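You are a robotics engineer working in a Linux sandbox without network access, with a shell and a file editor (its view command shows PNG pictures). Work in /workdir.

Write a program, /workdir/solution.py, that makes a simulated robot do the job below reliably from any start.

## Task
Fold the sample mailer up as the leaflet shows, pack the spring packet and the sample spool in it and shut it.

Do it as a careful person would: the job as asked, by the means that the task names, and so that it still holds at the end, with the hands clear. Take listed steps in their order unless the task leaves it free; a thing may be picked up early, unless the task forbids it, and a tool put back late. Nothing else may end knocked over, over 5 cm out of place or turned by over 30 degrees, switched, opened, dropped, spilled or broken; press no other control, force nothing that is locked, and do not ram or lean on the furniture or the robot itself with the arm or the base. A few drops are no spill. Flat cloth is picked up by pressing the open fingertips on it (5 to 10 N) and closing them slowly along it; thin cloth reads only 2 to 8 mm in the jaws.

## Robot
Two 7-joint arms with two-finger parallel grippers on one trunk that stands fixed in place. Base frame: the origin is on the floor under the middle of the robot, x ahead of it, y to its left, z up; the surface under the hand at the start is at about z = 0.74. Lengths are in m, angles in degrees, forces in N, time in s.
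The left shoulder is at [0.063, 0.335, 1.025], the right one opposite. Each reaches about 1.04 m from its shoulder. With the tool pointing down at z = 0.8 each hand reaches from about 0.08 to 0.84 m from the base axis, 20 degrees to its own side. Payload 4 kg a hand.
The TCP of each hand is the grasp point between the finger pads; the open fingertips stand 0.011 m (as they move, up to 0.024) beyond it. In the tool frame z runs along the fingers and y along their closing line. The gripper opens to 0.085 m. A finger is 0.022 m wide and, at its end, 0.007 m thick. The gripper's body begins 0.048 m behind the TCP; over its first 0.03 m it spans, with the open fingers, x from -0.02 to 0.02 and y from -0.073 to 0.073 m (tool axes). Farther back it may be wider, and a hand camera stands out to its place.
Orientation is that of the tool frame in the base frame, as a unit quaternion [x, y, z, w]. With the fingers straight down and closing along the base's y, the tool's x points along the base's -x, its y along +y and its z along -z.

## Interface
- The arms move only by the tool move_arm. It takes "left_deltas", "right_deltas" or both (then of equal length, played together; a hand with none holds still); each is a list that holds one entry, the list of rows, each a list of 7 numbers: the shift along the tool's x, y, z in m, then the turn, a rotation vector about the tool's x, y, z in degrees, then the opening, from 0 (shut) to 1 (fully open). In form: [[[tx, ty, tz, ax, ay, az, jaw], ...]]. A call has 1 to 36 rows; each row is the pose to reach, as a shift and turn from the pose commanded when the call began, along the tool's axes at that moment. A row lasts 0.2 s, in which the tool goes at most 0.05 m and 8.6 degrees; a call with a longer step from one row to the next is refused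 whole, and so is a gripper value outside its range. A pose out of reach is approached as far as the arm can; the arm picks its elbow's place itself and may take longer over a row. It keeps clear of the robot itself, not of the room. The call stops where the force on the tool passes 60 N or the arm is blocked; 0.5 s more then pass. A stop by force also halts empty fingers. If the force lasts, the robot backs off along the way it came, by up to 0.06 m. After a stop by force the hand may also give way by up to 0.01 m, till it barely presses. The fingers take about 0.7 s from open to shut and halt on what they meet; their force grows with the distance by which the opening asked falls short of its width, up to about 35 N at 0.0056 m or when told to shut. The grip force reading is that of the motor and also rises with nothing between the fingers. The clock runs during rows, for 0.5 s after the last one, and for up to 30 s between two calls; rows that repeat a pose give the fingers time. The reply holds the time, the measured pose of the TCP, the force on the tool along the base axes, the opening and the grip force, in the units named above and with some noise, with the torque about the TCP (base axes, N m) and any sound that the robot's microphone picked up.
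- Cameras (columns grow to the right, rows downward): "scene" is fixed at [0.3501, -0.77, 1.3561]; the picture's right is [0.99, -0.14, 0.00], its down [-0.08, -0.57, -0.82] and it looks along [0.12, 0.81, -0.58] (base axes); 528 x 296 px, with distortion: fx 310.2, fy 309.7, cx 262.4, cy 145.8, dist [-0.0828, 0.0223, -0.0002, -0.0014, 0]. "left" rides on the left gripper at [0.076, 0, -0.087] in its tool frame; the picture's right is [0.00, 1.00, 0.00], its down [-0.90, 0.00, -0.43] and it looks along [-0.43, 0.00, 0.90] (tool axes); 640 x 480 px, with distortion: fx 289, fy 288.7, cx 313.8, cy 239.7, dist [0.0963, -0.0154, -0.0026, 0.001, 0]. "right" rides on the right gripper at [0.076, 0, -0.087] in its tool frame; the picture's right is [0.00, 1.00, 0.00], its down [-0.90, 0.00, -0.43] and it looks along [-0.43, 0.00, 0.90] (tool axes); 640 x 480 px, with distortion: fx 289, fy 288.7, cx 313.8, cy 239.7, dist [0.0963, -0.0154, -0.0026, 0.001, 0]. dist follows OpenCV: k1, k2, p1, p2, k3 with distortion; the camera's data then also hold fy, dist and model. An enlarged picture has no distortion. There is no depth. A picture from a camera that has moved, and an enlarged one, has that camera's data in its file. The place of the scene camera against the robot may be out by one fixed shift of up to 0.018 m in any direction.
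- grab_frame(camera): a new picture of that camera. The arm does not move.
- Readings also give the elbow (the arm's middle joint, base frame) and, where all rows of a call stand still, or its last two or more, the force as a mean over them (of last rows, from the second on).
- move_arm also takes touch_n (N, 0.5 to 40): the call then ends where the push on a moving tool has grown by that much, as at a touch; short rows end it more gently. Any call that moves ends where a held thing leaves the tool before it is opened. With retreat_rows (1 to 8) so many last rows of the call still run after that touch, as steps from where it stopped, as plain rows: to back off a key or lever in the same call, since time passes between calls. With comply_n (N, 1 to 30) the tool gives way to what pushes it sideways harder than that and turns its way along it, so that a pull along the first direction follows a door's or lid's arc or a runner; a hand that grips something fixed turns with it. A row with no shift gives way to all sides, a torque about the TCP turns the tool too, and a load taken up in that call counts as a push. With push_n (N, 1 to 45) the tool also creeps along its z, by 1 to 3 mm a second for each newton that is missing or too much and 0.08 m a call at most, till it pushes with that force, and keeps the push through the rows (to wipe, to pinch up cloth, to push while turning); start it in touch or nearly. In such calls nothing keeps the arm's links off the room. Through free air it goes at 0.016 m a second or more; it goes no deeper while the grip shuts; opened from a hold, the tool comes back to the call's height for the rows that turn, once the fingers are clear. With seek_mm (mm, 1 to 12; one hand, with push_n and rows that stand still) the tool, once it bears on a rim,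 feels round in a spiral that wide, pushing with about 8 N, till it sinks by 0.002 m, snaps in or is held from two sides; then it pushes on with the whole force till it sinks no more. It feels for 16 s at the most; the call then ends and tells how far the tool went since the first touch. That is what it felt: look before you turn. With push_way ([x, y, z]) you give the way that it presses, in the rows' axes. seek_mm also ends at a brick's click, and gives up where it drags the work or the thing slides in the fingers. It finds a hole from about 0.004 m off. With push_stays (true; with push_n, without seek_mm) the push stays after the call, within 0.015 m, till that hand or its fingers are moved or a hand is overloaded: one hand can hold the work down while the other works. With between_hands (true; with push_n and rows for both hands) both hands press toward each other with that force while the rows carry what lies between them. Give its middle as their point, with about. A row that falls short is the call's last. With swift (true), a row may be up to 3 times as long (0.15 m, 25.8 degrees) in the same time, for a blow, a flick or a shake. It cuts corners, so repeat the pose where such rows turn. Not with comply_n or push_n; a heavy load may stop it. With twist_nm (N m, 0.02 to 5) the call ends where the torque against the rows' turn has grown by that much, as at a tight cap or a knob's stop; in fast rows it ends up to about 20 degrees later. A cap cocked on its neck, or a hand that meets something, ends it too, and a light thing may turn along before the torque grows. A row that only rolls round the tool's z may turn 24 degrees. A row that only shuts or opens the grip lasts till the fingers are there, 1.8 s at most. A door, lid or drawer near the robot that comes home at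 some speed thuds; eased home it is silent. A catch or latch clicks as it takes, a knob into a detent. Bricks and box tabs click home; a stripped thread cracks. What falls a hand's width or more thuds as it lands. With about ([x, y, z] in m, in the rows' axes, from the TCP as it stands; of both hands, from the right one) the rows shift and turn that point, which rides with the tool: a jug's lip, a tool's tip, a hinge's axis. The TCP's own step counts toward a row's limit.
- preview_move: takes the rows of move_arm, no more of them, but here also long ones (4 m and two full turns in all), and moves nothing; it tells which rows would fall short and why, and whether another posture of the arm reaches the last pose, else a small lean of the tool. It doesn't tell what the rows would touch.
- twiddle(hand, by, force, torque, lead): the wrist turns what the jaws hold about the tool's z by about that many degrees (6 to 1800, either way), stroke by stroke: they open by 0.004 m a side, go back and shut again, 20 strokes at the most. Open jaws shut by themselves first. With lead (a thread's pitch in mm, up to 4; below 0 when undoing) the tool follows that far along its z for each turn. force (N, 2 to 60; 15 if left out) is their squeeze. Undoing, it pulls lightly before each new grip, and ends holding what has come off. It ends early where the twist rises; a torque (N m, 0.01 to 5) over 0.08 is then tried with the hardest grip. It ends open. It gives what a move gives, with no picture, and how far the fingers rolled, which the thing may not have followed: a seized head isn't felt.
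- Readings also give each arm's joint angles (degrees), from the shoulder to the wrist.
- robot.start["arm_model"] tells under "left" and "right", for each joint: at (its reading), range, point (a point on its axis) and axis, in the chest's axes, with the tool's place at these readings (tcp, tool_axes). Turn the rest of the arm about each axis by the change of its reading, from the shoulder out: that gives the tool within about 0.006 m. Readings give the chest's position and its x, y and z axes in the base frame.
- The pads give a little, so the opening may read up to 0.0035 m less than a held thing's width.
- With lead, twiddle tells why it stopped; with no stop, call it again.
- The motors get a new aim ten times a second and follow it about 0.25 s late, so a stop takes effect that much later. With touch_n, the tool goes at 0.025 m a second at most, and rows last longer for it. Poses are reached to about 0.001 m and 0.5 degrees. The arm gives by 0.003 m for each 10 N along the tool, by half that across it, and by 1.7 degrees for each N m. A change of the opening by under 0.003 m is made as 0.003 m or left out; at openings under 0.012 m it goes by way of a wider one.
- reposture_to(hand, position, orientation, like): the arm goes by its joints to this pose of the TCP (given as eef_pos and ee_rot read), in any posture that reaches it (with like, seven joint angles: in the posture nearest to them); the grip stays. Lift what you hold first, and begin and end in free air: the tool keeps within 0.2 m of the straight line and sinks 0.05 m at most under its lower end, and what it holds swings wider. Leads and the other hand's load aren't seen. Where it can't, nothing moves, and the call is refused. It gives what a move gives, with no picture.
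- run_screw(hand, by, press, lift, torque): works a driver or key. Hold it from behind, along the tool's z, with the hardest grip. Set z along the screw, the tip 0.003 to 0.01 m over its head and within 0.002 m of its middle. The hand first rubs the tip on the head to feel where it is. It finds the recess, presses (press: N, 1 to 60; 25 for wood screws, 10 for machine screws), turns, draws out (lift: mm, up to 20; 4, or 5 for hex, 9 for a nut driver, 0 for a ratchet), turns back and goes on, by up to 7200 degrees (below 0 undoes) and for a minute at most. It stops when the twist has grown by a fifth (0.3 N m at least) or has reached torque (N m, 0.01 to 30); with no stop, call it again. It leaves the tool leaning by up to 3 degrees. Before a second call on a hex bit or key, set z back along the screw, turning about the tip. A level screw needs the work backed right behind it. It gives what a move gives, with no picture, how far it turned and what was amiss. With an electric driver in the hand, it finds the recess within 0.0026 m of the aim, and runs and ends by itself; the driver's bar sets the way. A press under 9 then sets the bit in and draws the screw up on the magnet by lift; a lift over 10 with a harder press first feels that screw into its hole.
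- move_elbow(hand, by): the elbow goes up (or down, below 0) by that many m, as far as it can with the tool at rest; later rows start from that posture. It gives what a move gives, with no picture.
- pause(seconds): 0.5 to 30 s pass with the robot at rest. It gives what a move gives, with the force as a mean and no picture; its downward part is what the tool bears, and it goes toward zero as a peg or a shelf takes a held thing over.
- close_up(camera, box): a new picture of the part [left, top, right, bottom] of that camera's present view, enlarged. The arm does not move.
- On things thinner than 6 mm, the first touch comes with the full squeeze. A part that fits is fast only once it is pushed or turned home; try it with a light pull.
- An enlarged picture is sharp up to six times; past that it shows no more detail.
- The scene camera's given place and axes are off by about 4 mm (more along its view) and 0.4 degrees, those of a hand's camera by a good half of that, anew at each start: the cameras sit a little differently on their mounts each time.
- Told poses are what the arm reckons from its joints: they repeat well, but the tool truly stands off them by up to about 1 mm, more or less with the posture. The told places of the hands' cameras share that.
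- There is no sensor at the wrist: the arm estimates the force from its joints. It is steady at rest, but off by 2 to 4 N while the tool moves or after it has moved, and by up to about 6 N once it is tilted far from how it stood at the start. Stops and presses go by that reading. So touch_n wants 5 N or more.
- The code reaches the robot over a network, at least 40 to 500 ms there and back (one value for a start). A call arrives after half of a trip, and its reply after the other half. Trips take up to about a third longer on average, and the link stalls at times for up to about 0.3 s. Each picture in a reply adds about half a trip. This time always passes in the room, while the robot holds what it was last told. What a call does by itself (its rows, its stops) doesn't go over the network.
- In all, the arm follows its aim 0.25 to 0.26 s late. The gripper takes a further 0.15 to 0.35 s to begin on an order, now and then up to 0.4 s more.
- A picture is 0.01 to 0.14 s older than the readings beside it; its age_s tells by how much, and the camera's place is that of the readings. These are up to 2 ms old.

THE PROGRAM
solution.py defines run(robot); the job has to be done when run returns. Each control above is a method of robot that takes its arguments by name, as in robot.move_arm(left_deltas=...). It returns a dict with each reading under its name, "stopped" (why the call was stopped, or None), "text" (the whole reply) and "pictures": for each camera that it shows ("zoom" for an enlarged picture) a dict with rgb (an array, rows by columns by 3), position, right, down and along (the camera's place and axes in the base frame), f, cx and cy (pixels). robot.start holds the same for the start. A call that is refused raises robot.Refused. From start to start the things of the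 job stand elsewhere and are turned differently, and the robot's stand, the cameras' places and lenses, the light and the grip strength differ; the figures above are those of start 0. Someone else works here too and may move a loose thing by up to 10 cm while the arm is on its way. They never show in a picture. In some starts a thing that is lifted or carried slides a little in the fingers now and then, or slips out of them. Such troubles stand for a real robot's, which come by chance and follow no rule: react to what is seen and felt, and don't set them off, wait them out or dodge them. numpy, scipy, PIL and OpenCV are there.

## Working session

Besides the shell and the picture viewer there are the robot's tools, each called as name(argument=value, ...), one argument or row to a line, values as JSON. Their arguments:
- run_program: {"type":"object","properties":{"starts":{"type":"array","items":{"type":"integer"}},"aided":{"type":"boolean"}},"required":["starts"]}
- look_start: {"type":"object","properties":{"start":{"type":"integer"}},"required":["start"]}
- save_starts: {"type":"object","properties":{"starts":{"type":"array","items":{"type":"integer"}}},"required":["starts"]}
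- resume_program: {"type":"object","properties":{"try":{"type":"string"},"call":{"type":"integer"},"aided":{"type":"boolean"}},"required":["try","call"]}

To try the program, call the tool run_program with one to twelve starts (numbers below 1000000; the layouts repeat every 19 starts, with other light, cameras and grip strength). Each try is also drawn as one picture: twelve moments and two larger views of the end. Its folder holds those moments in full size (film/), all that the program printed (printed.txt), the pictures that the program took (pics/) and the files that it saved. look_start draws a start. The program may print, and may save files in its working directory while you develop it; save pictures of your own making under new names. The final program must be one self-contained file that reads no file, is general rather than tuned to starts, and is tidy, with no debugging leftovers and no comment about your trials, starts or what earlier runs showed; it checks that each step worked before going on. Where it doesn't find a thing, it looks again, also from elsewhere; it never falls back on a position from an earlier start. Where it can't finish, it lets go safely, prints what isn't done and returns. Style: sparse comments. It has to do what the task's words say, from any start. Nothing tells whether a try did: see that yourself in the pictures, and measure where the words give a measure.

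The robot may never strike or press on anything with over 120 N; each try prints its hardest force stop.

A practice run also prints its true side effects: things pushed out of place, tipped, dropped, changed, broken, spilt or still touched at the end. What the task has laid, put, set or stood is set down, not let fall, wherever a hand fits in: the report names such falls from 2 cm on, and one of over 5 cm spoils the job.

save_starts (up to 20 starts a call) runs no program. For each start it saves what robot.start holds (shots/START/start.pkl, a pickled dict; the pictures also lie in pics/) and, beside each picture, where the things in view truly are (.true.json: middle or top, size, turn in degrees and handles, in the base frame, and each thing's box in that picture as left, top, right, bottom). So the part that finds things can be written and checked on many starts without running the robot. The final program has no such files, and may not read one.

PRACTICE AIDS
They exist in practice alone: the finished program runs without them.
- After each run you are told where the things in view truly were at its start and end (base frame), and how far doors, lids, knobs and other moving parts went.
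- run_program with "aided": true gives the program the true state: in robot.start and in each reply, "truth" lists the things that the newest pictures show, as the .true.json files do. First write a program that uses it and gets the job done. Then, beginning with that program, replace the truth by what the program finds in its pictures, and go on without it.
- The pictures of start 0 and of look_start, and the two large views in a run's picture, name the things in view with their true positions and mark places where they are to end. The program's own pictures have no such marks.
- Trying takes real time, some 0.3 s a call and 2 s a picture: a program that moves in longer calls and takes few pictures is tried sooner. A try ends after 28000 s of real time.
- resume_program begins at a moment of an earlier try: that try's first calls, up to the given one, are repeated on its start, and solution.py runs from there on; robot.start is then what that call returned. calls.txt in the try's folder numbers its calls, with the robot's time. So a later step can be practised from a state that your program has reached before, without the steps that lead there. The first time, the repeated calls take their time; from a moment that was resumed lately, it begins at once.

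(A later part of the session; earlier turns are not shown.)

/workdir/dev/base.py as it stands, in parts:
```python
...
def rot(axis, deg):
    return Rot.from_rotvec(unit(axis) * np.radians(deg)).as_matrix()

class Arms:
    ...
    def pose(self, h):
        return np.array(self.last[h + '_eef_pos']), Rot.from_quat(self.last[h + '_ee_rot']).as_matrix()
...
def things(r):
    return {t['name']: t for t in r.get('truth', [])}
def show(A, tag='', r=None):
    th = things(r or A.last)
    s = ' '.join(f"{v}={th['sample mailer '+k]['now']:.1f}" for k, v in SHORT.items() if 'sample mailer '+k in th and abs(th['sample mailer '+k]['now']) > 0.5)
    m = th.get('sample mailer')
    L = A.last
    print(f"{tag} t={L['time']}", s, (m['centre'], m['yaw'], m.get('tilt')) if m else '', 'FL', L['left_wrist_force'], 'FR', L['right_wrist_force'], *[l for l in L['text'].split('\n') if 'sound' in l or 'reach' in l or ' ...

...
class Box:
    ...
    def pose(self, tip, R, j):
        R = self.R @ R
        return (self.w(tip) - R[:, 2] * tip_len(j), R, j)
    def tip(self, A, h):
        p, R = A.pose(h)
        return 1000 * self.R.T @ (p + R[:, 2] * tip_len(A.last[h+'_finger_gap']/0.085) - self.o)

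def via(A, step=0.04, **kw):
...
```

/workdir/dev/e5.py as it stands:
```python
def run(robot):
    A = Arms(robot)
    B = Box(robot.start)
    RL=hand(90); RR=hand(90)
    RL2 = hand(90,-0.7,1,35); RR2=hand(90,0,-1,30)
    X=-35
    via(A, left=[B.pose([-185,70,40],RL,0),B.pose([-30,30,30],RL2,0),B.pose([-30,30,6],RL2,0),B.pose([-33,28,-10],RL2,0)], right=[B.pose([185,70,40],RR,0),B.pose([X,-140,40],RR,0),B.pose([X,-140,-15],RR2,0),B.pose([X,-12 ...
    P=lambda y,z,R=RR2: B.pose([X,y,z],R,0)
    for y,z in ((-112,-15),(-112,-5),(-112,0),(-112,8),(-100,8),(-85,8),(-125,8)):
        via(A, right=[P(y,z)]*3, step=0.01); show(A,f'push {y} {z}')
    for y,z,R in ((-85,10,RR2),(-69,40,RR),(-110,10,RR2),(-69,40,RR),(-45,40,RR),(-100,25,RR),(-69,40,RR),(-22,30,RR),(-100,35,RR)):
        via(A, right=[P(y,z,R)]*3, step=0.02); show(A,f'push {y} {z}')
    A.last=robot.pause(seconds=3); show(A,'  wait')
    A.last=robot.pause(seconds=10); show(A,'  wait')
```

```bash
mkdir -p /workdir/dev && cd /workdir/dev && cat > model.py <<'EOF'
"""Own offline model of the mailer and two floating grippers (from measurements)."""
import numpy as np, mujoco
T = 1.4
def rectp(x0, x1, y0, y1): return [(x0, y0), (x1, y0), (x1, y1), (x0, y1)]
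def mir(P, sx=1, sy=1): return [(x * sx, y * sy) for x, y in P]
EAR = [(90, 60), (139, 60), (142, 63), (142, 101), (118, 115), (90, 117)]
WING = [(82, 121), (100, 125.5), (118, 141.5), (135, 168), (135, 202), (82, 221)]
TUCK = [(-77, 229.2), (77, 229.2), (77, 266), (72, 280), (58, 286), (-58, 286), (-72, 280), (-77, 266)]
PANELS = {'base': (None, (0, 0), None, [rectp(-93.3, 93.3, -56.5, 56.5)]),
          'F': ('base', (0, -56.5), (-1, 0), [rectp(-90, -10, -119.5, -56.5), rectp(10, 90, -119.5, -56.5), rectp(-10, 10, -110, -56.5)]),
          'B': ('base', (0, 56.5), (1, 0), [rectp(-90, 90, 56.5, 119.5)]),
          'L': ('B', (0, 119.5), (1, 0), [rectp(-82, 82, 119.5, 229.2)]),
          'K': ('L', (0, 229.2), (1, 0), [TUCK])}
for n, s in (('l', -1), ('r', 1)):
    PANELS[n + 'fe'] = ('F', (90 * s, -88), (0, -s), [mir(EAR, s, -1)])
    PANELS[n + 'be'] = ('B', (90 * s, 88), (0, -s), [mir(EAR, s)])
    PANELS[n + 'O'] = ('base', (93.3 * s, 0), (0, -s), [mir(rectp(93.3, 156.3, -57.5, 57.5), s)])
    PANELS[n + 'T'] = (n + 'O', (156.3 * s, 0), (0, -s), [mir(rectp(156.3, 163.2, -53.5, 53.5), s)])
    PANELS[n + 'I'] = (n + 'T', (163.2 * s, 0), (0, -s), [mir([(163.2, -53.5), (223.5, -51), (223.5, 51), (163.2, 53.5)], s)])
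    PANELS[n + 'W'] = ('L', (82 * s, 170), (0, -s), [mir(WING, s)])

def build(edge=0.3, mu_table=0.45, mu_pad=0.5, mu_card=0.35, kh=1600):
    meshes = []
    def mesh(V):
        meshes.append('<mesh name="m%d" vertex="%s"/>' % (len(meshes), ' '.join('%.5f' % (v / 1000) for v in np.ravel(V))))
        return 'type="mesh" mesh="m%d"' % (len(meshes) - 1)
    def panel(n):
        par, o, ax, polys = PANELS[n]
        po = PANELS[par][1] if par else (0, 0)
        s = f'<body name="{n}" pos="{(o[0]-po[0])/1000} {(o[1]-po[1])/1000} 0">'
        s += f'<joint name="{n}" axis="{ax[0]} {ax[1]} 0" range="-60 179" armature="1e-4" damping="0.01" stiffness="1"/>' if par else '<freejoint name="base"/>'
        for P in polys:
            s += f'<geom {mesh([(x-o[0], y-o[1], z) for x, y in P for z in (-T, T)])} density="220" friction="{mu_card}"/>'
        return s + ''.join(panel(k) for k, v in PANELS.items() if v[0] == n) + '</body>'
    def prism(P, w): return mesh([(x, y, z) for y, z in P for x in (-w, w)])
    def hand(h):
        G = f'priority="1" friction="{mu_pad}"'
        s = f'<body name="{h}" gravcomp="1">' + ''.join(f'<joint name="{h}{i}" type="slide" axis="{a}" stiffness="{kh}" damping="{kh*0.08}"/>' for i, a in enumerate(('1 0 0', '0 1 0', '0 0 1')))
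        s += f'<joint name="{h}3" type="ball" stiffness="34" damping="2.7"/><inertial pos="0 0 0" mass="1.5" diaginertia=".02 .02 .02"/>'
        s += f'<geom name="{h}_palm" {mesh([(x,y,z-138.4) for x,y,z in [(a*b[0],c*b[1],b[2]) for a in (-1,1) for c in (-1,1) for b in ((20,20,75),(30,42,55),(37,25,30),(25,37,30))]])} {G}/>'
        s += f'<geom name="{h}_body" {mesh([(38*np.cos(a),38*np.sin(a),z) for a in np.arange(12)*np.pi/6 for z in (-100,-140)])} {G}/>'
        s += f'<geom name="{h}_wrist" {mesh([(46*np.cos(a),46*np.sin(a),z) for a in np.arange(12)*np.pi/6 for z in (-140,-360)])} {G}/>'
        for n, (x0, x1, y, z0, z1) in dict(box=(-56, -33, 17, -122, -85), cam=(60, 97, 20, -118, -80), vis=(35, 80, 45, -170, -135)).items():
            s += f'<geom name="{h}_{n}" {mesh([(x,v,z) for x in (x0,x1) for v in (-y,y) for z in (z0,z1)])} {G}/>'
        for f, q in (('a', '1 0 0 0'), ('b', '0 0 0 1')):
            n = h + '_' + f
            s += f'''<body pos="0 0 -0.1384" quat="{q}"><body pos="0 0.0306 0.0549" gravcomp="1"><joint name="{n}" axis="1 0 0" range="0 48" armature="0.005" damping="0.25"/>
            <geom name="{n}_driver" {prism([(-5,-6),(-5,8),(36,3),(36,-10)],9)} mass=".01" {G}/>
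            <body name="{n}c" pos="0 0.0315 -0.0041" gravcomp="1"><joint axis="1 0 0" range="-90 0" armature="0.001" solimplimit="0.95 0.99 0.001" solreflimit="0.005 1"/>
            <geom name="{n}_coupler" {prism([(-6,-4),(6,-5),(12,50),(6,54),(0,50),(-9,15)],12)} mass=".015" {G}/></body></body>
            <body pos="0 0.0132 0.0609" gravcomp="1"><joint axis="1 0 0" range="-17 48" armature="0.001" stiffness="0.05" springref="150" damping="0.00125"/>
            <geom name="{n}_link" {prism([(-7,0),(0,-7),(43,42),(42,49),(35,50)],19.5)} mass=".02" {G}/>
            <body name="{n}f" pos="0 0.055 0.0375" gravcomp="1"><joint axis="1 0 0" pos="0 -0.018 0.0065" range="-50 50" armature="0.001"/>
            <geom name="{n}_finger" {prism([(-24,3),(2,-6),(6,-2),(5,4),(-12.5,42),(-15,45),(-19,45),(-24,10)] if HULL else [(-24,3),(2,-6),(6,-2),(5,4),(-12.5,14),(-24,12)],7.5 if HULL else 13.5)} mass=".013" {G}/>
            <geom name="{n}_back" {prism([(-19,10),(-12.5,10),(-12.5,41),(-15,45),(-19,45)],7.5)} mass=".003" {G}/>
            <geom name="{n}_pad" {prism(rectp(-25.5,-18.5,13.5,51),11)} mass=".004" {G}/><site name="{n}" pos="0 -0.0255 0.04"/></body></body></body>'''
        return (s + '</body>').replace('<geom ', '<geom contype="%d" conaffinity="%d" ' % ((2, 5) if h == 'left' else (4, 3)))
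    body = panel('base') + hand('left') + hand('right')
    body += f'<body name="packet"><freejoint name="packet"/><geom {mesh([(x,y,z) for x in (-35,35) for y in (-21,21) for z in (-9,9)])} mass=".025" friction=".5"/></body>'
    body += f'<body name="spool"><freejoint name="spool"/><geom {mesh([(26*np.cos(a),26*np.sin(a),z) for a in np.arange(20)*np.pi/10 for z in (-9,9)])} mass=".025" friction=".5"/></body>'
    E = 'solimp="0.95 0.99 0.001" solref="0.005 1"'
    eq = ''.join(f'<connect anchor="0 0 0" body1="{h}_{f}f" body2="{h}_{f}c" {E}/>' for h in ('left', 'right') for f in 'ab') + ''.join(f'<joint joint1="{h}_a" joint2="{h}_b" {E}/>' for h in ('left', 'right'))
    eq += ''.join(f'<connect name="{n}lock" anchor="{s*0.0603} 0 0" body1="{n}I" body2="base" active="false" solref="0.02 1"/>' for n, s in (('l', -1), ('r', 1)))
    act = ''.join(f'<position name="{h}" joint="{h}_a" kp="60" forcerange="-3.8 3.8"/>' for h in ('left', 'right'))
    xml = f'''<mujoco><option timestep="0.002" integrator="implicitfast" cone="elliptic" impratio="10"/>
    <default><geom solref="0.004 1" solimp="0.98 0.995 0.0005"/></default><asset>{''.join(meshes)}</asset>
    <worldbody><geom name="table" type="box" pos="{edge+0.4} 0 0.72" size="0.4 0.7 0.02" friction="{mu_table}"/>{body}</worldbody>
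    <contact><exclude body1="lO" body2="lI"/><exclude body1="rO" body2="rI"/></contact>
    <equality>{eq}</equality><actuator>{act}</actuator></mujoco>'''
    return mujoco.MjModel.from_xml_string(xml)
HULL = True
EOF
cat > draw.py <<'EOF'
import numpy as np, cv2, mujoco
from scipy.spatial import ConvexHull
def faces(m):
    out = []
    for g in range(m.ngeom):
        if m.geom_type[g] != mujoco.mjtGeom.mjGEOM_MESH: continue
        i = m.geom_dataid[g]; V = m.mesh_vert[m.mesh_vertadr[i]:m.mesh_vertadr[i] + m.mesh_vertnum[i]].astype(float)
        seen = []
        for e in ConvexHull(V).equations:
            if any(e[:3] @ s > 0.9999 for s in seen): continue
            seen.append(e[:3]); P = V[np.abs(V @ e[:3] + e[3]) < 2e-5]; c = P.mean(0); u = P[0] - c; v = np.cross(e[:3], u)
            out.append((g, P[np.argsort(np.arctan2((P - c) @ v, (P - c) @ u))], e[:3]))
    return out
COL = dict(base=(110,150,190), F=(110,190,230), B=(90,170,210), L=(140,180,210), K=(120,120,230), fe=(120,220,140), be=(90,190,110), O=(220,190,140), T=(240,240,240), I=(230,160,200), W=(100,220,230), packet=(250,250,250), spool=(230,90,30))
def colour(m, g):
    b = m.body(m.geom_bodyid[g]).name; n = m.geom(g).name
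    if n.startswith('left'): return (170,170,220) if 'pad' in n else (90,90,140)
    if n.startswith('right'): return (220,190,170) if 'pad' in n else (130,110,90)
    return COL.get(b) or COL[b[1:]]
def draw(m, xpos, xmat, F, centre, az, el, span=0.36, W=400, H=330, marks=(), edge=None):
    a, e = np.radians([az, el]); n = np.array([np.cos(a)*np.cos(e), np.sin(a)*np.cos(e), np.sin(e)])
    r = np.array([-np.sin(a), np.cos(a), 0]); C = np.array([r, np.cross(r, n), n]); k = W / span
    img = np.full((H, W, 3), 205, np.uint8); Z = np.full((H, W), -1e9)
    px = lambda P: (np.asarray(P) - centre) @ C.T * k + [W / 2, H / 2, 0]
    if edge is not None:
        cv2.fillConvexPoly(img, px([(edge,-.7,.74),(edge,.7,.74),(edge+.8,.7,.74),(edge+.8,-.7,.74)])[:, :2].astype(np.int32), (160,150,140))
    for g, P, nn in F:
        R = xmat[g].reshape(3, 3); N = C @ R @ nn
        if N[2] < 0.01: continue
        Q = px(P @ R.T + xpos[g]); x0, y0 = np.maximum(np.floor(Q[:, :2].min(0)).astype(int) - 1, 0); x1, y1 = np.minimum(np.ceil(Q[:, :2].max(0)).astype(int) + 2, [W, H])
        if x1 <= x0 or y1 <= y0: continue
        mk = np.zeros((y1 - y0, x1 - x0), np.uint8); q = np.round((Q[:, :2] - [x0, y0]) * 16).astype(np.int32)
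        cv2.fillConvexPoly(mk, q, 1, shift=4); cv2.polylines(mk, [q], True, 2, 1, shift=4)
        z = Q[0, 2] - (N[0] * (np.arange(x0, x1)[None] - Q[0, 0]) + N[1] * (np.arange(y0, y1)[:, None] - Q[0, 1])) / N[2]
        z = np.clip(z, Q[:, 2].min(), Q[:, 2].max())
        w = (mk > 0) & (z > Z[y0:y1, x0:x1]); Z[y0:y1, x0:x1][w] = z[w]
        c = np.array(colour(m, g)) * (0.68 + 0.32 * (N @ [0.35, -0.55, 0.76]))
        img[y0:y1, x0:x1][w] = c; img[y0:y1, x0:x1][w & (mk == 2)] = c * 0.45
    for p in marks: cv2.circle(img, tuple(int(v) for v in px(p)[:2]), 3, (0, 0, 255), -1)
    return img
EOF
cat > fake.py <<'EOF'
"""Stand-in for the robot interface on top of my own model."""
import numpy as np, mujoco, pickle, json, glob, cv2, copy
from scipy.spatial.transform import Rotation as Rot
import model, draw
HANDS = ('left', 'right')
LONG = {'F':'front wall','B':'back wall','lfe':'left front ear','rfe':'right front ear','lbe':'left back ear','rbe':'right back ear','lO':'left outer wall','lT':'left wall top','lI':'left inner wall','rO':'right outer wall','rT':'right wall top','rI':'right inner wall','L':'lid','lW':'left lid wing','rW':'right lid wing','K':'tuck flap'}
def jaw_angle(gap): return np.arcsin(0.037 / 0.0575) - np.arcsin((0.037 - (0.0854 - gap) / 2) / 0.0575)
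class Fake:
    class Refused(Exception): pass
    def __init__(self, box=(0.45, 0, -90), edge=0.3, ratio=0.55, stiff=1.0, packet=(0.45, -0.42, 0), spool=(0.45, 0.42, 0), **kw):
        self.m = m = model.build(edge, **kw); self.d = d = mujoco.MjData(m); self.edge = edge; self.ratio = ratio
        self.names = list(LONG); self.jid = np.array([m.joint(n).id for n in self.names]); self.qa = m.jnt_qposadr[self.jid]
        L = dict(F=180, B=180, fe=57, be=57, O=113, T=107, I=107, L=164, W=100, K=154)
        self.tq = np.array([L.get(n) or L[n[1:]] for n in self.names]) / 180 * 0.18 * stiff
        self.hi = np.zeros(16); self.lo = np.zeros(16); self.rest = np.zeros(16)
        for n, (x, y, a), z in (('base', box, 0.7414), ('packet', packet, 0.749), ('spool', spool, 0.749)):
            d.joint(n).qpos[:] = [x, y, z, np.cos(np.radians(a) / 2), 0, 0, np.sin(np.radians(a) / 2)]
        self.cmd = {}; self.jaw = {}
        for h, y in (('left', 0.36), ('right', -0.36)): self.put(h, np.array([0.45, y, 1.05]), np.diag([1., -1, -1]), 1)
        self.frames = []; self.F = draw.faces(m); self.touched = {}; self.peak = 0; self.sound = []; self.rows = []
        self.step(0.2); self.start = self.reply()
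    def put(self, h, p, R, j):
        a = self.m.joint(h + '0').qposadr[0]; self.d.qpos[a:a + 7] = self.m.qpos_spring[a:a + 7] = [*p, *np.roll(Rot.from_matrix(R).as_quat(), 1)]
        self.cmd[h] = (p, R, j); self.jaw[h] = j
    def bend(self, **kw):
        for n, top in kw.items():
            i = self.names.index(n); self.hi[i] = top; self.rest[i] = self.ratio * (top - 10); self.d.qpos[self.qa[i]] = np.radians(self.rest[i])
    def creases(self):
        m, d = self.m, self.d; a = np.degrees(d.qpos[self.qa])
        self.hi = np.maximum(self.hi, a); self.lo = np.minimum(self.lo, a)
        self.rest = self.ratio * (np.maximum(self.hi - 10, 0) + np.minimum(self.lo + 10, 0))
        top = np.maximum(self.hi, -self.lo)
        m.jnt_stiffness[self.jid] = self.tq * np.interp(top, [15, 60], [1.6, 1]) / np.radians(np.maximum(top - self.ratio * np.maximum(top - 10, 0), 12))
        m.qpos_spring[self.qa] = np.radians(self.rest)
        for n, s in (('l', -1), ('r', 1)):
            e = m.equality(n + 'lock').id
            if not d.eq_active[e] and a[self.names.index(n + 'I')] > 45:
                b = d.body(n + 'I'); p = self.local(b.xpos + b.xmat.reshape(3, 3) @ [s * 0.0603, 0, 0])
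                if 83.5 < s * p[0] < 90 and p[2] < 7:
                    m.eq_data[e, 3:6] = [s * 0.0864, 0, 0.0027]; d.eq_active[e] = 1; self.sound.append('click')
    def local(self, p):
        b = self.d.body('base'); return (p - b.xpos) @ b.xmat.reshape(3, 3) * 1000 + [0, 0, 1.4]
    def force(self, h):
        a = self.m.joint(h + '0').dofadr[0]; return self.d.qfrc_constraint[a:a + 3].copy()
    def contacts(self, least=0.3):
        m, d = self.m, self.d; out = {}; f = np.zeros(6)
        for i in range(d.ncon):
            mujoco.mj_contactForce(m, d, i, f)
            if f[0] > 0.05:
                c = d.contact[i]; k = tuple(sorted(m.geom(g).name or m.body(m.geom_bodyid[g]).name for g in c.geom))
                out[k] = (out.get(k, (0,))[0] + f[0], c.pos.copy())
        return {k: v for k, v in out.items() if v[0] > least}
    def step(self, t, to={}, stop=None):
        m, d = self.m, self.d; n = max(1, round(t / 0.02)); fr = {h: self.cmd[h] for h in to}; path = {}
        for h, (p, R, j) in to.items():
            u = np.arange(1, n + 1)[:, None] / n; r0 = Rot.from_matrix(fr[h][1])
            path[h] = np.c_[fr[h][0] + (p - fr[h][0]) * u, np.roll((r0 * Rot.from_rotvec((r0.inv() * Rot.from_matrix(R)).as_rotvec() * u)).as_quat(), 1, 1)]
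            self.cmd[h] = (p, R, j)
        for k in range(n):
            for i, h in enumerate(HANDS):
                if h in path: a = m.joint(h + '0').qposadr[0]; m.qpos_spring[a:a + 7] = path[h][k]
                self.jaw[h] += np.clip(self.cmd[h][2] - self.jaw[h], -0.03, 0.03)
                d.ctrl[i] = jaw_angle(self.jaw[h] * 0.085 if self.jaw[h] > 1e-4 else -0.0056)
            self.creases(); mujoco.mj_step(m, d, 10)
        for k, (f, _) in self.contacts().items():
            if any(x[:4] in ('left', 'righ') for x in k): self.touched[k] = max(self.touched.get(k, 0), f)
        self.peak = max(self.peak, *(np.linalg.norm(self.force(h)) for h in HANDS))
    def move_arm(self, left_deltas=None, right_deltas=None, touch_n=None, **kw):
        rows = {h: np.array(v[0], float) for h, v in zip(HANDS, (left_deltas, right_deltas)) if v}; base = dict(self.cmd); stopped = None
        for v in rows.values():
            w = np.vstack([np.zeros(7), v]); r = Rot.from_rotvec(w[:, 3:6], degrees=True)
            if len(v) > 36 or np.linalg.norm(np.diff(w[:, :3], axis=0), axis=1).max() > 0.05 or np.degrees((r[:-1].inv() * r[1:]).magnitude().max()) > 8.6 or v[:, 6].min() < 0 or v[:, 6].max() > 1: raise self.Refused('row')
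        f0 = {h: self.force(h) for h in HANDS}
        for k in range(len(next(iter(rows.values())))):
            to = {h: (base[h][0] + base[h][1] @ v[k, :3], base[h][1] @ Rot.from_rotvec(v[k, 3:6], degrees=True).as_matrix(), v[k, 6]) for h, v in rows.items()}
            self.step(0.2, to); self.rows.append((len(self.frames), to))
            if self.every and len(self.rows) % self.every == 0: self.snap('.', quiet=True)
            if any(np.linalg.norm(self.force(h)) > 60 for h in HANDS): stopped = 'force'
            if touch_n and any(np.linalg.norm(self.force(h) - f0[h]) > touch_n for h in rows): stopped = 'touch'
            if stopped:
                for h in HANDS: self.cmd[h] = (self.d.body(h).xpos.copy(), self.d.body(h).xmat.reshape(3, 3).copy(), self.cmd[h][2])
                break
        self.step(0.6); return self.reply(stopped)
    every = 0
    def pause(self, seconds): self.step(min(seconds, 1)); return self.reply()
    def grab_frame(self, camera): return self.reply()
    def angles(self): return dict(zip(self.names, np.degrees(self.d.qpos[self.qa])))
    def reply(self, stopped=None):
        d = self.d; r = dict(time=round(d.time, 1), stopped=stopped, text='sound: ' + ' '.join(self.sound) if self.sound else ''); self.sound = []
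        for h in HANDS:
            r[h + '_eef_pos'] = d.body(h).xpos.copy(); r[h + '_ee_rot'] = np.roll(d.body(h).xquat, -1); r[h + '_wrist_force'] = self.force(h).round(1).tolist()
            r[h + '_finger_gap'] = float(np.linalg.norm(d.site(h + '_a').xpos - d.site(h + '_b').xpos))
        r['truth'] = [dict(name='sample mailer ' + LONG[n], now=a) for n, a in self.angles().items()]
        for n, b in (('sample mailer', 'base'), ('spring packet', 'packet'), ('sample spool', 'spool')):
            R = d.body(b).xmat; r['truth'].append(dict(name=n, centre=d.body(b).xpos.round(4).tolist(), yaw=round(float(np.degrees(np.arctan2(R[3], R[0]))), 1), tilt=round(float(np.degrees(np.arccos(min(R[8], 1)))))))
        return r
    def snap(self, tag, quiet=False):
        c = self.contacts(); self.frames.append((tag, self.d.geom_xpos.copy(), self.d.geom_xmat.copy(), self.d.body('base').xpos.copy(), [p for k, (f, p) in c.items() if 'table' not in k]))
        if quiet: return
        sh = lambda k: '/'.join(k).replace('left_', 'L.').replace('right_', 'R.')
        print('      now', ' '.join(f'{sh(k)}:{f:.0f}' for k, (f, _) in c.items() if f > 0.5 and ('table' not in k or '_' in k[0])), '| was', ' '.join(f'{sh(k)}:{f:.0f}' for k, f in self.touched.items() if f > 1.5 * c.get(k, (0,))[0] + 1))
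        self.touched = {}
    def film(self, out, views=((200, 30),), pick=None, cols=4, span=0.36, off=(0, 0, 0.05), W=400, H=330):
        ims = []
        for tag, xp, xm, c, marks in (self.frames if pick is None else [self.frames[i] for i in pick]):
            for az, el in views:
                im = draw.draw(self.m, xp, xm, self.F, c + off, az, el, span, W, H, marks, self.edge); cv2.putText(im, tag, (4, 14), 0, 0.5, (0, 0, 0), 1, cv2.LINE_AA); im[:, -1] = im[-1] = 0; ims.append(im)
        ims += [ims[0] * 0] * (-len(ims) % cols)
        cv2.imwrite(out, np.vstack([np.hstack(ims[i:i + cols]) for i in range(0, len(ims), cols)]))
    def save(self, f):
        d = self.d; pickle.dump((d.qpos, d.eq_active, self.m.eq_data, self.m.qpos_spring, self.hi, self.lo, self.cmd, self.jaw), open(f, 'wb'))
    def load(self, f):
        d = self.d; d.qpos[:], d.eq_active[:], self.m.eq_data[:], self.m.qpos_spring[:], self.hi, self.lo, self.cmd, self.jaw = pickle.load(open(f, 'rb'))
        self.step(0.1); self.start = self.reply()
EOF
cat > t1.py <<'EOF'
exec(open('base.py').read())
from fake import Fake
import time
r=Fake(box=(0.379,0,-90),edge=0.315)
_show=show
def show(A,tag): _show(A,tag); r.snap(tag)
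class Box(Box):
    def __init__(s,x):
        m=things(x)['sample mailer']; s.R=rot([0,0,1],m['yaw']); s.o=np.r_[m['centre'][:2],0.74]
exec(open('e5.py').read().replace("; print(A.last['right_joint angles'])",''))
t=time.time(); run(r); print(time.time()-t)
t=time.time(); r.film('/tmp/f.png',views=((235,25),),pick=[0,3,5,8,11,14,15,16]); print(time.time()-t)
EOF
python3 t1.py | cut -c1-220
```

```text
under t=5.0  ([0.379, 0.0001, 0.7414], -90.0, 0) FL [2.6, -2.6, 29.7] FR [-1.7, 0.0, -0.2]
      now base/L.a_pad:28 base/L.b_pad:2 F/R.a_pad:1 F/R.b_pad:1 | was base/L.b_pad:4
push -112 -15 t=6.2 F=3.6 ([0.3799, 0.0002, 0.7415], -90.0, 0) FL [3.7, -2.2, 29.8] FR [-12.5, 0.2, -0.9]
      now base/L.a_pad:28 base/L.b_pad:2 F/R.a_pad:6 F/R.b_pad:6 | was F/R.a_pad:10 F/R.b_pad:10
push -112 -5 t=7.6 F=12.1 ([0.3801, 0.0003, 0.7415], -90.0, 0) FL [3.5, -1.9, 29.2] FR [-9.8, 0.3, -2.5]
      now base/L.a_pad:27 base/L.b_pad:2 F/R.a_pad:5 F/R.b_pad:5 | was 
push -112 0 t=8.8 F=16.2 ([0.3802, 0.0003, 0.7417], -90.0, 0) FL [3.4, -1.7, 29.6] FR [-8.4, 0.3, -2.5]
      now base/L.a_pad:28 base/L.b_pad:2 F/R.a_pad:4 F/R.b_pad:4 | was 
push -112 8 t=10.0 F=22.4 B=0.8 ([0.3802, 0.0004, 0.7421], -90.0, 1) FL [3.2, -1.5, 29.7] FR [-4.6, 0.1, -2.8]
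      now base/L.a_pad:28 base/L.b_pad:2 F/R.a_pad:3 F/R.b_pad:3 | was 
push -100 8 t=11.4 F=35.0 ([0.3803, 0.0004, 0.7415], -90.1, 0) FL [3.0, -1.3, 29.3] FR [-5.4, -0.2, -1.0]
      now base/L.a_pad:27 base/L.b_pad:2 F/R.a_pad:3 F/R.b_pad:3 | was 
push -85 8 t=12.8 F=47.8 ([0.3803, 0.0005, 0.7415], -90.1, 0) FL [2.9, -1.1, 29.8] FR [-6.5, 0.4, 2.3]
      now base/L.a_pad:28 base/L.b_pad:2 F/R.a_link:3 F/R.a_pad:2 F/R.b_link:2 F/R.b_pad:2 | was 
push -125 8 t=14.6 F=20.4 ([0.3803, 0.0005, 0.7415], -90.1, 0) FL [2.5, -1.0, 29.6] FR [0.0, 0.0, 0.0]
      now base/L.a_pad:27 base/L.b_pad:2 | was F/R.a_pad:1 F/R.b_pad:1
push -85 10 t=16.2 F=49.1 ([0.3803, 0.0005, 0.7415], -90.1, 0) FL [2.4, -0.7, 30.2] FR [-6.3, 0.5, 2.3]
      now base/L.a_pad:28 base/L.b_pad:3 F/R.a_link:2 F/R.a_pad:2 F/R.b_link:1 F/R.b_pad:2 | was 
push -69 40 t=18.0 F=86.9 ([0.3803, 0.0006, 0.7415], -90.1, 0) FL [2.2, -0.6, 30.0] FR [-3.0, 0.2, 1.5]
      now base/L.a_pad:27 base/L.b_pad:3 F/R.a_pad:2 F/R.b_pad:1 | was F/R.a_pad:4
push -110 10 t=19.8 F=41.8 ([0.3803, 0.0006, 0.7415], -90.1, 0) FL [1.8, -0.5, 29.6] FR [0.0, 0.0, 0.0]
      now base/L.a_pad:26 base/L.b_pad:3 | was F/R.a_pad:2 F/R.b_pad:2
push -69 40 t=21.6 F=86.9 ([0.3803, 0.0007, 0.7415], -90.1, 0) FL [1.7, -0.4, 29.9] FR [-2.8, 0.2, -0.3]
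      now base/L.a_pad:27 base/L.b_pad:3 F/R.a_pad:2 F/R.b_pad:1 | was 
push -45 40 t=23.0 F=116.9 ([0.3803, 0.0007, 0.7416], -90.1, 0) FL [1.7, -0.3, 29.8] FR [-4.5, 0.1, 0.2]
      now base/L.a_pad:27 base/L.b_pad:3 F/R.a_pad:3 F/R.b_pad:1 | was 
push -100 25 t=24.6 F=58.7 ([0.3803, 0.0007, 0.7415], -90.1, 0) FL [1.4, -0.3, 29.5] FR [0.0, 0.0, 0.0]
      now base/L.a_pad:26 base/L.b_pad:3 | was F/R.a_pad:4 F/R.b_pad:2
push -69 40 t=26.0 F=87.8 ([0.3803, 0.0007, 0.7414], -90.1, 0) FL [1.3, -0.3, 29.9] FR [-1.4, 0.0, 0.0]
      now base/L.a_pad:27 base/L.b_pad:3 F/R.a_pad:1 F/R.b_pad:1 | was 
push -22 30 t=27.6 F=140.2 lfe=-2.2 rfe=-2.2 ([0.3806, 0.0007, 0.7415], -90.1, 0) FL [3.4, -0.1, 29.5] FR [-15.5, -0.2, 2.6]
      now base/lfe:18 base/rfe:18 base/L.a_pad:25 base/L.b_pad:4 F/R.a_pad:5 F/R.b_pad:3 lO/lfe:7 rO/rfe:7 L.palm/R.cam:7 | was 
push -100 35 t=29.4 F=71.3 ([0.3805, 0.0007, 0.7415], -90.1, 0) FL [1.9, -0.1, 29.7] FR [0.0, 0.0, 0.0]
      now base/L.a_pad:26 base/L.b_pad:3 | was F/R.a_pad:3 F/R.b_pad:1
  wait t=30.4 F=71.3 ([0.3805, 0.0007, 0.7415], -90.1, 0) FL [1.7, -0.2, 29.0] FR [0.0, 0.0, 0.0]
      now base/L.a_pad:26 base/L.b_pad:3 | was 
  wait t=31.4 F=71.3 ([0.3805, 0.0007, 0.7415], -90.1, 0) FL [1.7, -0.1, 29.6] FR [0.0, 0.0, 0.0]
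      now base/L.a_pad:26 base/L.b_pad:3 | was 
2.6231820583343506
0.16526579856872559
```

View /tmp/f.png

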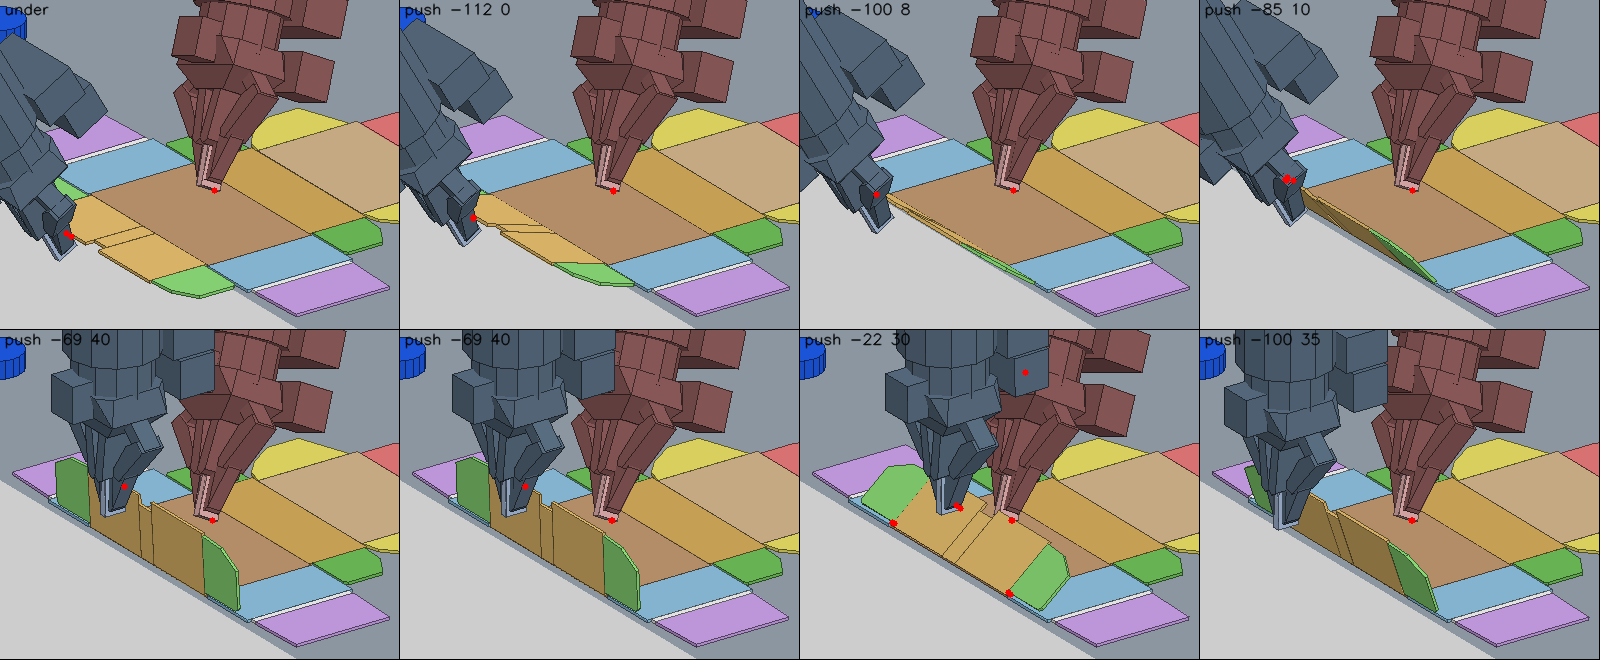

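```bash
cd /workdir/dev
cat > e6.py <<'EOF'
def run(robot):
    A = Arms(robot)
    B = Box(robot.start)
    RL = hand(90,0,1,30); RR=hand(90)
    X=35
    via(A, left=[B.pose([-185,70,60],hand(90),1),B.pose([30,0,40],RL,1),B.pose([30,0,8],RL,1),B.pose([27,-4,-14],RL,1)], right=[B.pose([185,70,60],RR,0),B.pose([185,-140,60],RR,0),B.pose([X,-140,40],RR,0),B.pose([X,-136,-1.5],RR,0)]); show(A,'ready')
    def P(a,d): 
        a=np.radians(a); return B.pose([X,-56.5-11-(63-d)*np.cos(a),-1.1+(63-d)*np.sin(a)],RR,0)
    via(A, right=[P(0,14)], step=0.004); show(A,'push'); print(B.tip(A,'right'))
    for a in (8,16,24,32,45,60):
        via(A, right=[P(a,14)], step=0.004); show(A,f'arc {a}'); print(B.tip(A,'right'))
    via(A, right=[P(60,-20)], step=0.01); show(A,'off')
    RL = hand(180,-1,0,20); RR=hand(0)
    via(A, left=[B.pose([30,0,50],hand(90,0,1,30),0.6),B.pose([60,5,50],RL,0.6),B.pose([60,5,8],RL,0.6),B.pose([57,2,-12],RL,0.6)], right=[B.pose([250,-140,60],hand(90),0),B.pose([250,0,40],RR,0),B.pose([242,0,-1.5],RR,0)]); show(A,'ready')
    def P(a,d): 
        a=np.radians(a); return B.pose([160+11+(64-d)*np.cos(a),0,-1.1+(64-d)*np.sin(a)],RR,0)
    via(A, right=[P(0,11)], step=0.004); show(A,'push'); print(B.tip(A,'right'))
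    for a in (8,16,24,32,45,60,75):
        via(A, right=[P(a,11)], step=0.004); show(A,f'arc {a}'); print(B.tip(A,'right'))
    via(A, right=[P(75,-20)], step=0.01); show(A,'off')
EOF
cat > t1.py <<'EOF'
import sys
exec(open('base.py').read())
from fake import Fake
r=Fake(box=(0.507,-0.047,-88),edge=0.315)
_show=show
def show(A,tag): _show(A,tag); r.snap(tag,quiet=True)
class Box(Box):
    def __init__(s,x):
        m=things(x)['sample mailer']; s.R=rot([0,0,1],m['yaw']); s.o=np.r_[m['centre'][:2],0.74]
exec(open(sys.argv[1]).read())
run(r); print(r.touched)
EOF
python3 t1.py e6.py | grep -v '^\[' | cut -c1-400; cat base.py e6.py > ../solution.py
```

```text
ready t=4.8  ([0.5074, -0.0471, 0.7415], -88.0, 0) FL [-0.5, -0.1, 8.3] FR [-0.2, -0.0, 1.9]
push t=6.4  ([0.5153, -0.0465, 0.7414], -87.7, 0) FL [3.8, 0.3, 8.4] FR [-8.6, -0.6, 1.3]
arc 8 t=7.4 F=4.5 ([0.5163, -0.0464, 0.7415], -87.7, 0) FL [4.0, 0.3, 8.4] FR [-7.5, -0.6, -1.3]
arc 16 t=8.4 F=8.7 B=0.5 ([0.5172, -0.0464, 0.7418], -87.6, 0) FL [4.2, 0.3, 8.8] FR [-7.4, -0.6, -2.3]
arc 24 t=9.4  ([0.5177, -0.0464, 0.7414], -87.5, 0) FL [3.8, 0.2, 8.4] FR [0.0, 0.0, 0.0]
arc 32 t=10.4  ([0.5177, -0.0464, 0.7414], -87.5, 0) FL [3.5, 0.2, 8.4] FR [0.0, 0.0, 0.0]
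arc 45 t=11.6  ([0.5177, -0.0464, 0.7414], -87.5, 0) FL [3.2, 0.2, 8.3] FR [0.0, 0.0, 0.0]
arc 60 t=13.0  ([0.5176, -0.0464, 0.7414], -87.5, 0) FL [2.8, 0.2, 8.3] FR [0.0, 0.0, 0.0]
off t=14.4  ([0.5176, -0.0464, 0.7415], -87.5, 0) FL [2.6, 0.1, 8.3] FR [0.0, 0.0, 0.0]
ready t=19.0  ([0.5177, -0.046, 0.7415], -87.6, 0) FL [0.2, -0.6, 3.5] FR [0.0, -0.3, 1.9]
push t=20.6  ([0.5185, -0.0382, 0.7415], -87.9, 0) FL [0.0, 1.3, 2.7] FR [-0.0, -3.1, 0.8]
arc 8 t=21.6 rO=1.8 rT=1.2 rI=1.1 ([0.5185, -0.0376, 0.7415], -87.9, 0) FL [0.0, 1.5, 3.0] FR [-0.0, -3.1, -0.1]
arc 16 t=22.6  ([0.5186, -0.0368, 0.7415], -88.0, 0) FL [0.0, 1.3, 3.1] FR [0.0, 0.0, 0.0]
arc 24 t=23.6  ([0.5186, -0.0368, 0.7415], -88.0, 0) FL [0.0, 1.2, 3.1] FR [0.0, 0.0, 0.0]
arc 32 t=24.6  ([0.5186, -0.0368, 0.7416], -88.0, 0) FL [0.0, 1.1, 3.1] FR [0.0, 0.0, 0.0]
arc 45 t=25.8  ([0.5186, -0.0368, 0.7416], -88.0, 0) FL [0.0, 1.0, 3.2] FR [0.0, 0.0, 0.0]
arc 60 t=27.2  ([0.5186, -0.0368, 0.7416], -88.0, 0) FL [0.0, 0.9, 3.1] FR [0.0, 0.0, 0.0]
arc 75 t=28.6  ([0.5186, -0.0368, 0.7416], -88.0, 0) FL [0.0, 0.8, 3.1] FR [0.0, 0.0, 0.0]
off t=30.0  ([0.5186, -0.0369, 0.7416], -88.0, 0) FL [0.0, 0.7, 3.2] FR [0.0, 0.0, 0.0]
{('base', 'left_a_pad'): np.float64(14.70391805812284), ('base', 'left_b_pad'): np.float64(10.062314395879227), ('right_a_pad', 'table'): np.float64(4.842649642828905), ('right_b_pad', 'table'): np.float64(6.330921300359259), ('F', 'right_a_pad'): np.float64(4.772064849171794), ('F', 'right_b_pad'): np.float64(7.201019614619399), ('rI', 'right_b_pad'): np.float64(1.613490947697068), ('rI', 'right_
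```

resume_program(
  try="006_start1",
  call=5,
  aided=true,
)

```text
start 1: the program ran to its end; ended at 59 s after 20 calls; force stops 0; side effects: none; picture: runs/017_start1/film.png
truly, at the start (base frame, m): sample mailer middle [0.507, -0.047, 0.741], turned -88.0 degrees; spring packet middle [0.376, -0.285, 0.749], turned 62.0 degrees; sample mailer inside top [0.511, -0.047, 0.743], turned -88.0 degrees; sample spool middle [0.579, 0.328, 0.749], turned -118.0 degrees; sample mailer right outer wall middle [0.511, -0.172, 0.741], turned to -0.0 degrees (shut 90.0, open 0.0); sample mailer right wall top middle [0.512, -0.207, 0.741], turned to 0.0 degrees (shut 90.0, open 0.0); sample mailer right inner wall middle [0.513, -0.241, 0.741], turned to 0.0 degrees (shut 90.0, open 0.0); sample mailer left inner wall middle [0.502, 0.147, 0.741], turned to 0.0 degrees (shut 90.0, open 0.0); sample mailer right front ear middle [0.424, -0.164, 0.741], turned to -0.0 degrees (shut 90.0, open 0.0); sample mailer right back ear middle [0.597, -0.159, 0.741], turned to 0.0 degrees (shut 90.0, open 0.0); sample mailer left wall top middle [0.503, 0.113, 0.741], turned to 0.0 degrees (shut 90.0, open 0.0); sample mailer left outer wall middle [0.504, 0.078, 0.741], turned to -0.0 degrees (shut 90.0, open 0.0); sample mailer front wall middle [0.42, -0.049, 0.741], turned to 0.0 degrees (shut 90.0, open 0.0); sample mailer back wall middle [0.595, -0.044, 0.741], turned to -0.0 degrees (shut 90.0, open 0.0); sample mailer left front ear middle [0.417, 0.065, 0.741], turned to -0.0 degrees (shut 90.0, open 0.0); sample mailer left back ear middle [0.591, 0.071, 0.741], turned to 0.0 degrees (shut 90.0, open 0.0)
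truly, at the end (base frame, m): sample mailer middle [0.513, -0.049, 0.742], turned -87.0 degrees; spring packet middle [0.376, -0.285, 0.749], turned 62.0 degrees; sample mailer inside top [0.517, -0.049, 0.743], turned -87.0 degrees; sample spool middle [0.579, 0.328, 0.749], turned -118.0 degrees; sample mailer right inner wall middle [0.522, -0.243, 0.742], turned to 0.0 degrees (shut 90.0, open 0.0); sample mailer right wall top middle [0.52, -0.209, 0.742], turned to -0.0 degrees (shut 90.0, open 0.0); sample mailer back wall middle [0.601, -0.045, 0.742], turned to -0.0 degrees (shut 90.0, open 0.0); sample mailer right outer wall middle [0.518, -0.174, 0.742], turned to -0.0 degrees (shut 90.0, open 0.0); sample mailer front wall middle [0.425, -0.054, 0.742], turned to 0.0 degrees (shut 90.0, open 0.0); sample mailer right back ear middle [0.604, -0.16, 0.742], turned to 0.0 degrees (shut 90.0, open 0.0); sample mailer right front ear middle [0.431, -0.168, 0.742], turned to 0.0 degrees (shut 90.0, open 0.0); sample mailer left outer wall middle [0.507, 0.075, 0.742], turned to 0.0 degrees (shut 90.0, open 0.0); sample mailer left back ear middle [0.594, 0.069, 0.742], turned to 0.0 degrees (shut 90.0, open 0.0); sample mailer left front ear middle [0.421, 0.061, 0.742], turned to 0.0 degrees (shut 90.0, open 0.0); sample mailer lid middle [0.687, -0.041, 0.742], turned to 0.0 degrees (shut 90.0, open 0.0); sample mailer right lid wing middle [0.692, -0.146, 0.742], turned to 0.0 degrees (shut 90.0, open 0.0)
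truly, parts that move: sample mailer right outer wall turns from 90 (shut) to 0 (open) degrees: -0 at the start, -0 to -0 on the way, -0 at the end; sample mailer right wall top turns from 90 (shut) to 0 (open) degrees: 0 at the start, 0 to 0 on the way, -0 at the end; sample mailer right inner wall turns from 90 (shut) to 0 (open) degrees: 0 at the start, 0 to 0 on the way, 0 at the end; sample mailer left inner wall turns from 90 (shut) to 0 (open) degrees: 0 at the start, 0 to 0 on the way, 0 at the end; sample mailer right front ear turns from 90 (shut) to 0 (open) degrees: -0 at the start, -0 to -0 on the way, 0 at the end; sample mailer right back ear turns from 90 (shut) to 0 (open) degrees: 0 at the start, 0 to 0 on the way, 0 at the end; sample mailer left wall top turns from 90 (shut) to 0 (open) degrees: 0 at the start, 0 to 0 on the way, 0 at the end; sample mailer left outer wall turns from 90 (shut) to 0 (open) degrees: -0 at the start, -0 to -0 on the way, 0 at the end
ready t=21.8  ([0.507, -0.047, 0.741], -88.0, 0) FL [-1.9, 2.4, 30.9] FR [-0.6, -0.5, 4.4]
push t=23.7  ([0.51, -0.047, 0.741], -88.0, 0) FL [1.9, 1.3, 28.8] FR [-14.6, -0.8, 9.8]
[  34.8642 -126.9437   -0.7124]
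arc 8 t=25.1 F=2.6 ([0.511, -0.047, 0.741], -88.0, 0) FL [2.4, 1.6, 29.0] FR [-12.9, -0.8, 2.8]
[  35.0914 -125.9984    2.1885]
arc 16 t=26.3 F=9.0 ([0.511, -0.047, 0.741], -88.0, 0) FL [2.4, 1.3, 28.9] FR [-13.3, 0.0, 0.1]
[  35.2167 -125.1498    9.1895]
arc 24 t=27.7  ([0.512, -0.048, 0.741], -88.0, 0) FL [3.3, 1.2, 28.8] FR [-1.2, -2.3, 1.6]
[  34.9348 -111.9581   17.8833]
arc 32 t=29.0  ([0.512, -0.048, 0.741], -88.0, 0) FL [3.1, 1.6, 29.0] FR [-0.8, -3.8, 1.3]
[  35.3138 -109.1677   24.2833]
arc 45 t=30.5  ([0.512, -0.048, 0.741], -88.0, 0) FL [3.2, 1.5, 28.9] FR [-0.8, -0.5, 0.3]
[  34.5066 -102.3421   33.3833]
arc 60 t=32.2  ([0.512, -0.048, 0.741], -88.0, 0) FL [3.3, 1.6, 29.1] FR [0.3, -1.8, 3.2]
[ 35.0893 -92.3546  40.6833]
off t=34.2  ([0.512, -0.048, 0.741], -88.0, 0) FL [3.1, 1.6, 29.0] FR [-0.1, -1.0, 2.6]
STOPPED stopped in row 3 (left hand): the held thing left the tool; the commanded pose is now the measured one
ready t=36.0  ([0.511, -0.047, 0.742], -88.0, 0) FL [1.7, 0.3, 0.4] FR [0.1, -2.7, 1.2]
push t=47.0  ([0.512, -0.049, 0.742], -87.0, 0) FL [1.4, 0.5, 0.8] FR [-3.7, 1.0, 10.2]
[222.3978  -0.3006   2.1838]
arc 8 t=48.3  ([0.513, -0.049, 0.742], -87.0, 0) FL [1.4, 0.6, 0.8] FR [1.4, -2.1, 2.3]
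[223.7629  -0.4383   6.0835]
arc 16 t=49.6  ([0.513, -0.049, 0.742], -87.0, 0) FL [1.6, 0.6, 1.0] FR [0.8, -0.1, 1.4]
[222.4521  -0.8014  13.1835]
arc 24 t=50.9  ([0.513, -0.049, 0.742], -87.0, 0) FL [1.5, 0.6, 1.0] FR [-0.2, -2.3, 2.2]
[219.973   -0.0311  19.6835]
arc 32 t=52.2  ([0.513, -0.049, 0.742], -87.0, 0) FL [1.5, 0.5, 1.0] FR [0.2, -1.4, 0.5]
[215.9745   0.0821  26.4835]
arc 45 t=53.8  ([0.513, -0.049, 0.742], -87.0, 0) FL [1.6, 0.6, 0.8] FR [-0.6, -1.4, 0.7]
[208.5776   0.2914  35.9835]
arc 60 t=55.5  ([0.513, -0.049, 0.742], -87.0, 0) FL [1.6, 0.6, 0.8] FR [-1.1, -2.8, 0.6]
[198.045   -0.7111  44.4835]
arc 75 t=57.2  ([0.513, -0.049, 0.742], -87.0, 0) FL [1.7, 0.5, 0.8] FR [-1.0, -0.9, 4.1]
[184.5617   0.0706  49.7835]
off t=58.9  ([0.513, -0.049, 0.742], -87.0, 0) FL [1.8, 0.6, 0.8] FR [-0.5, -0.2, 1.8]
```

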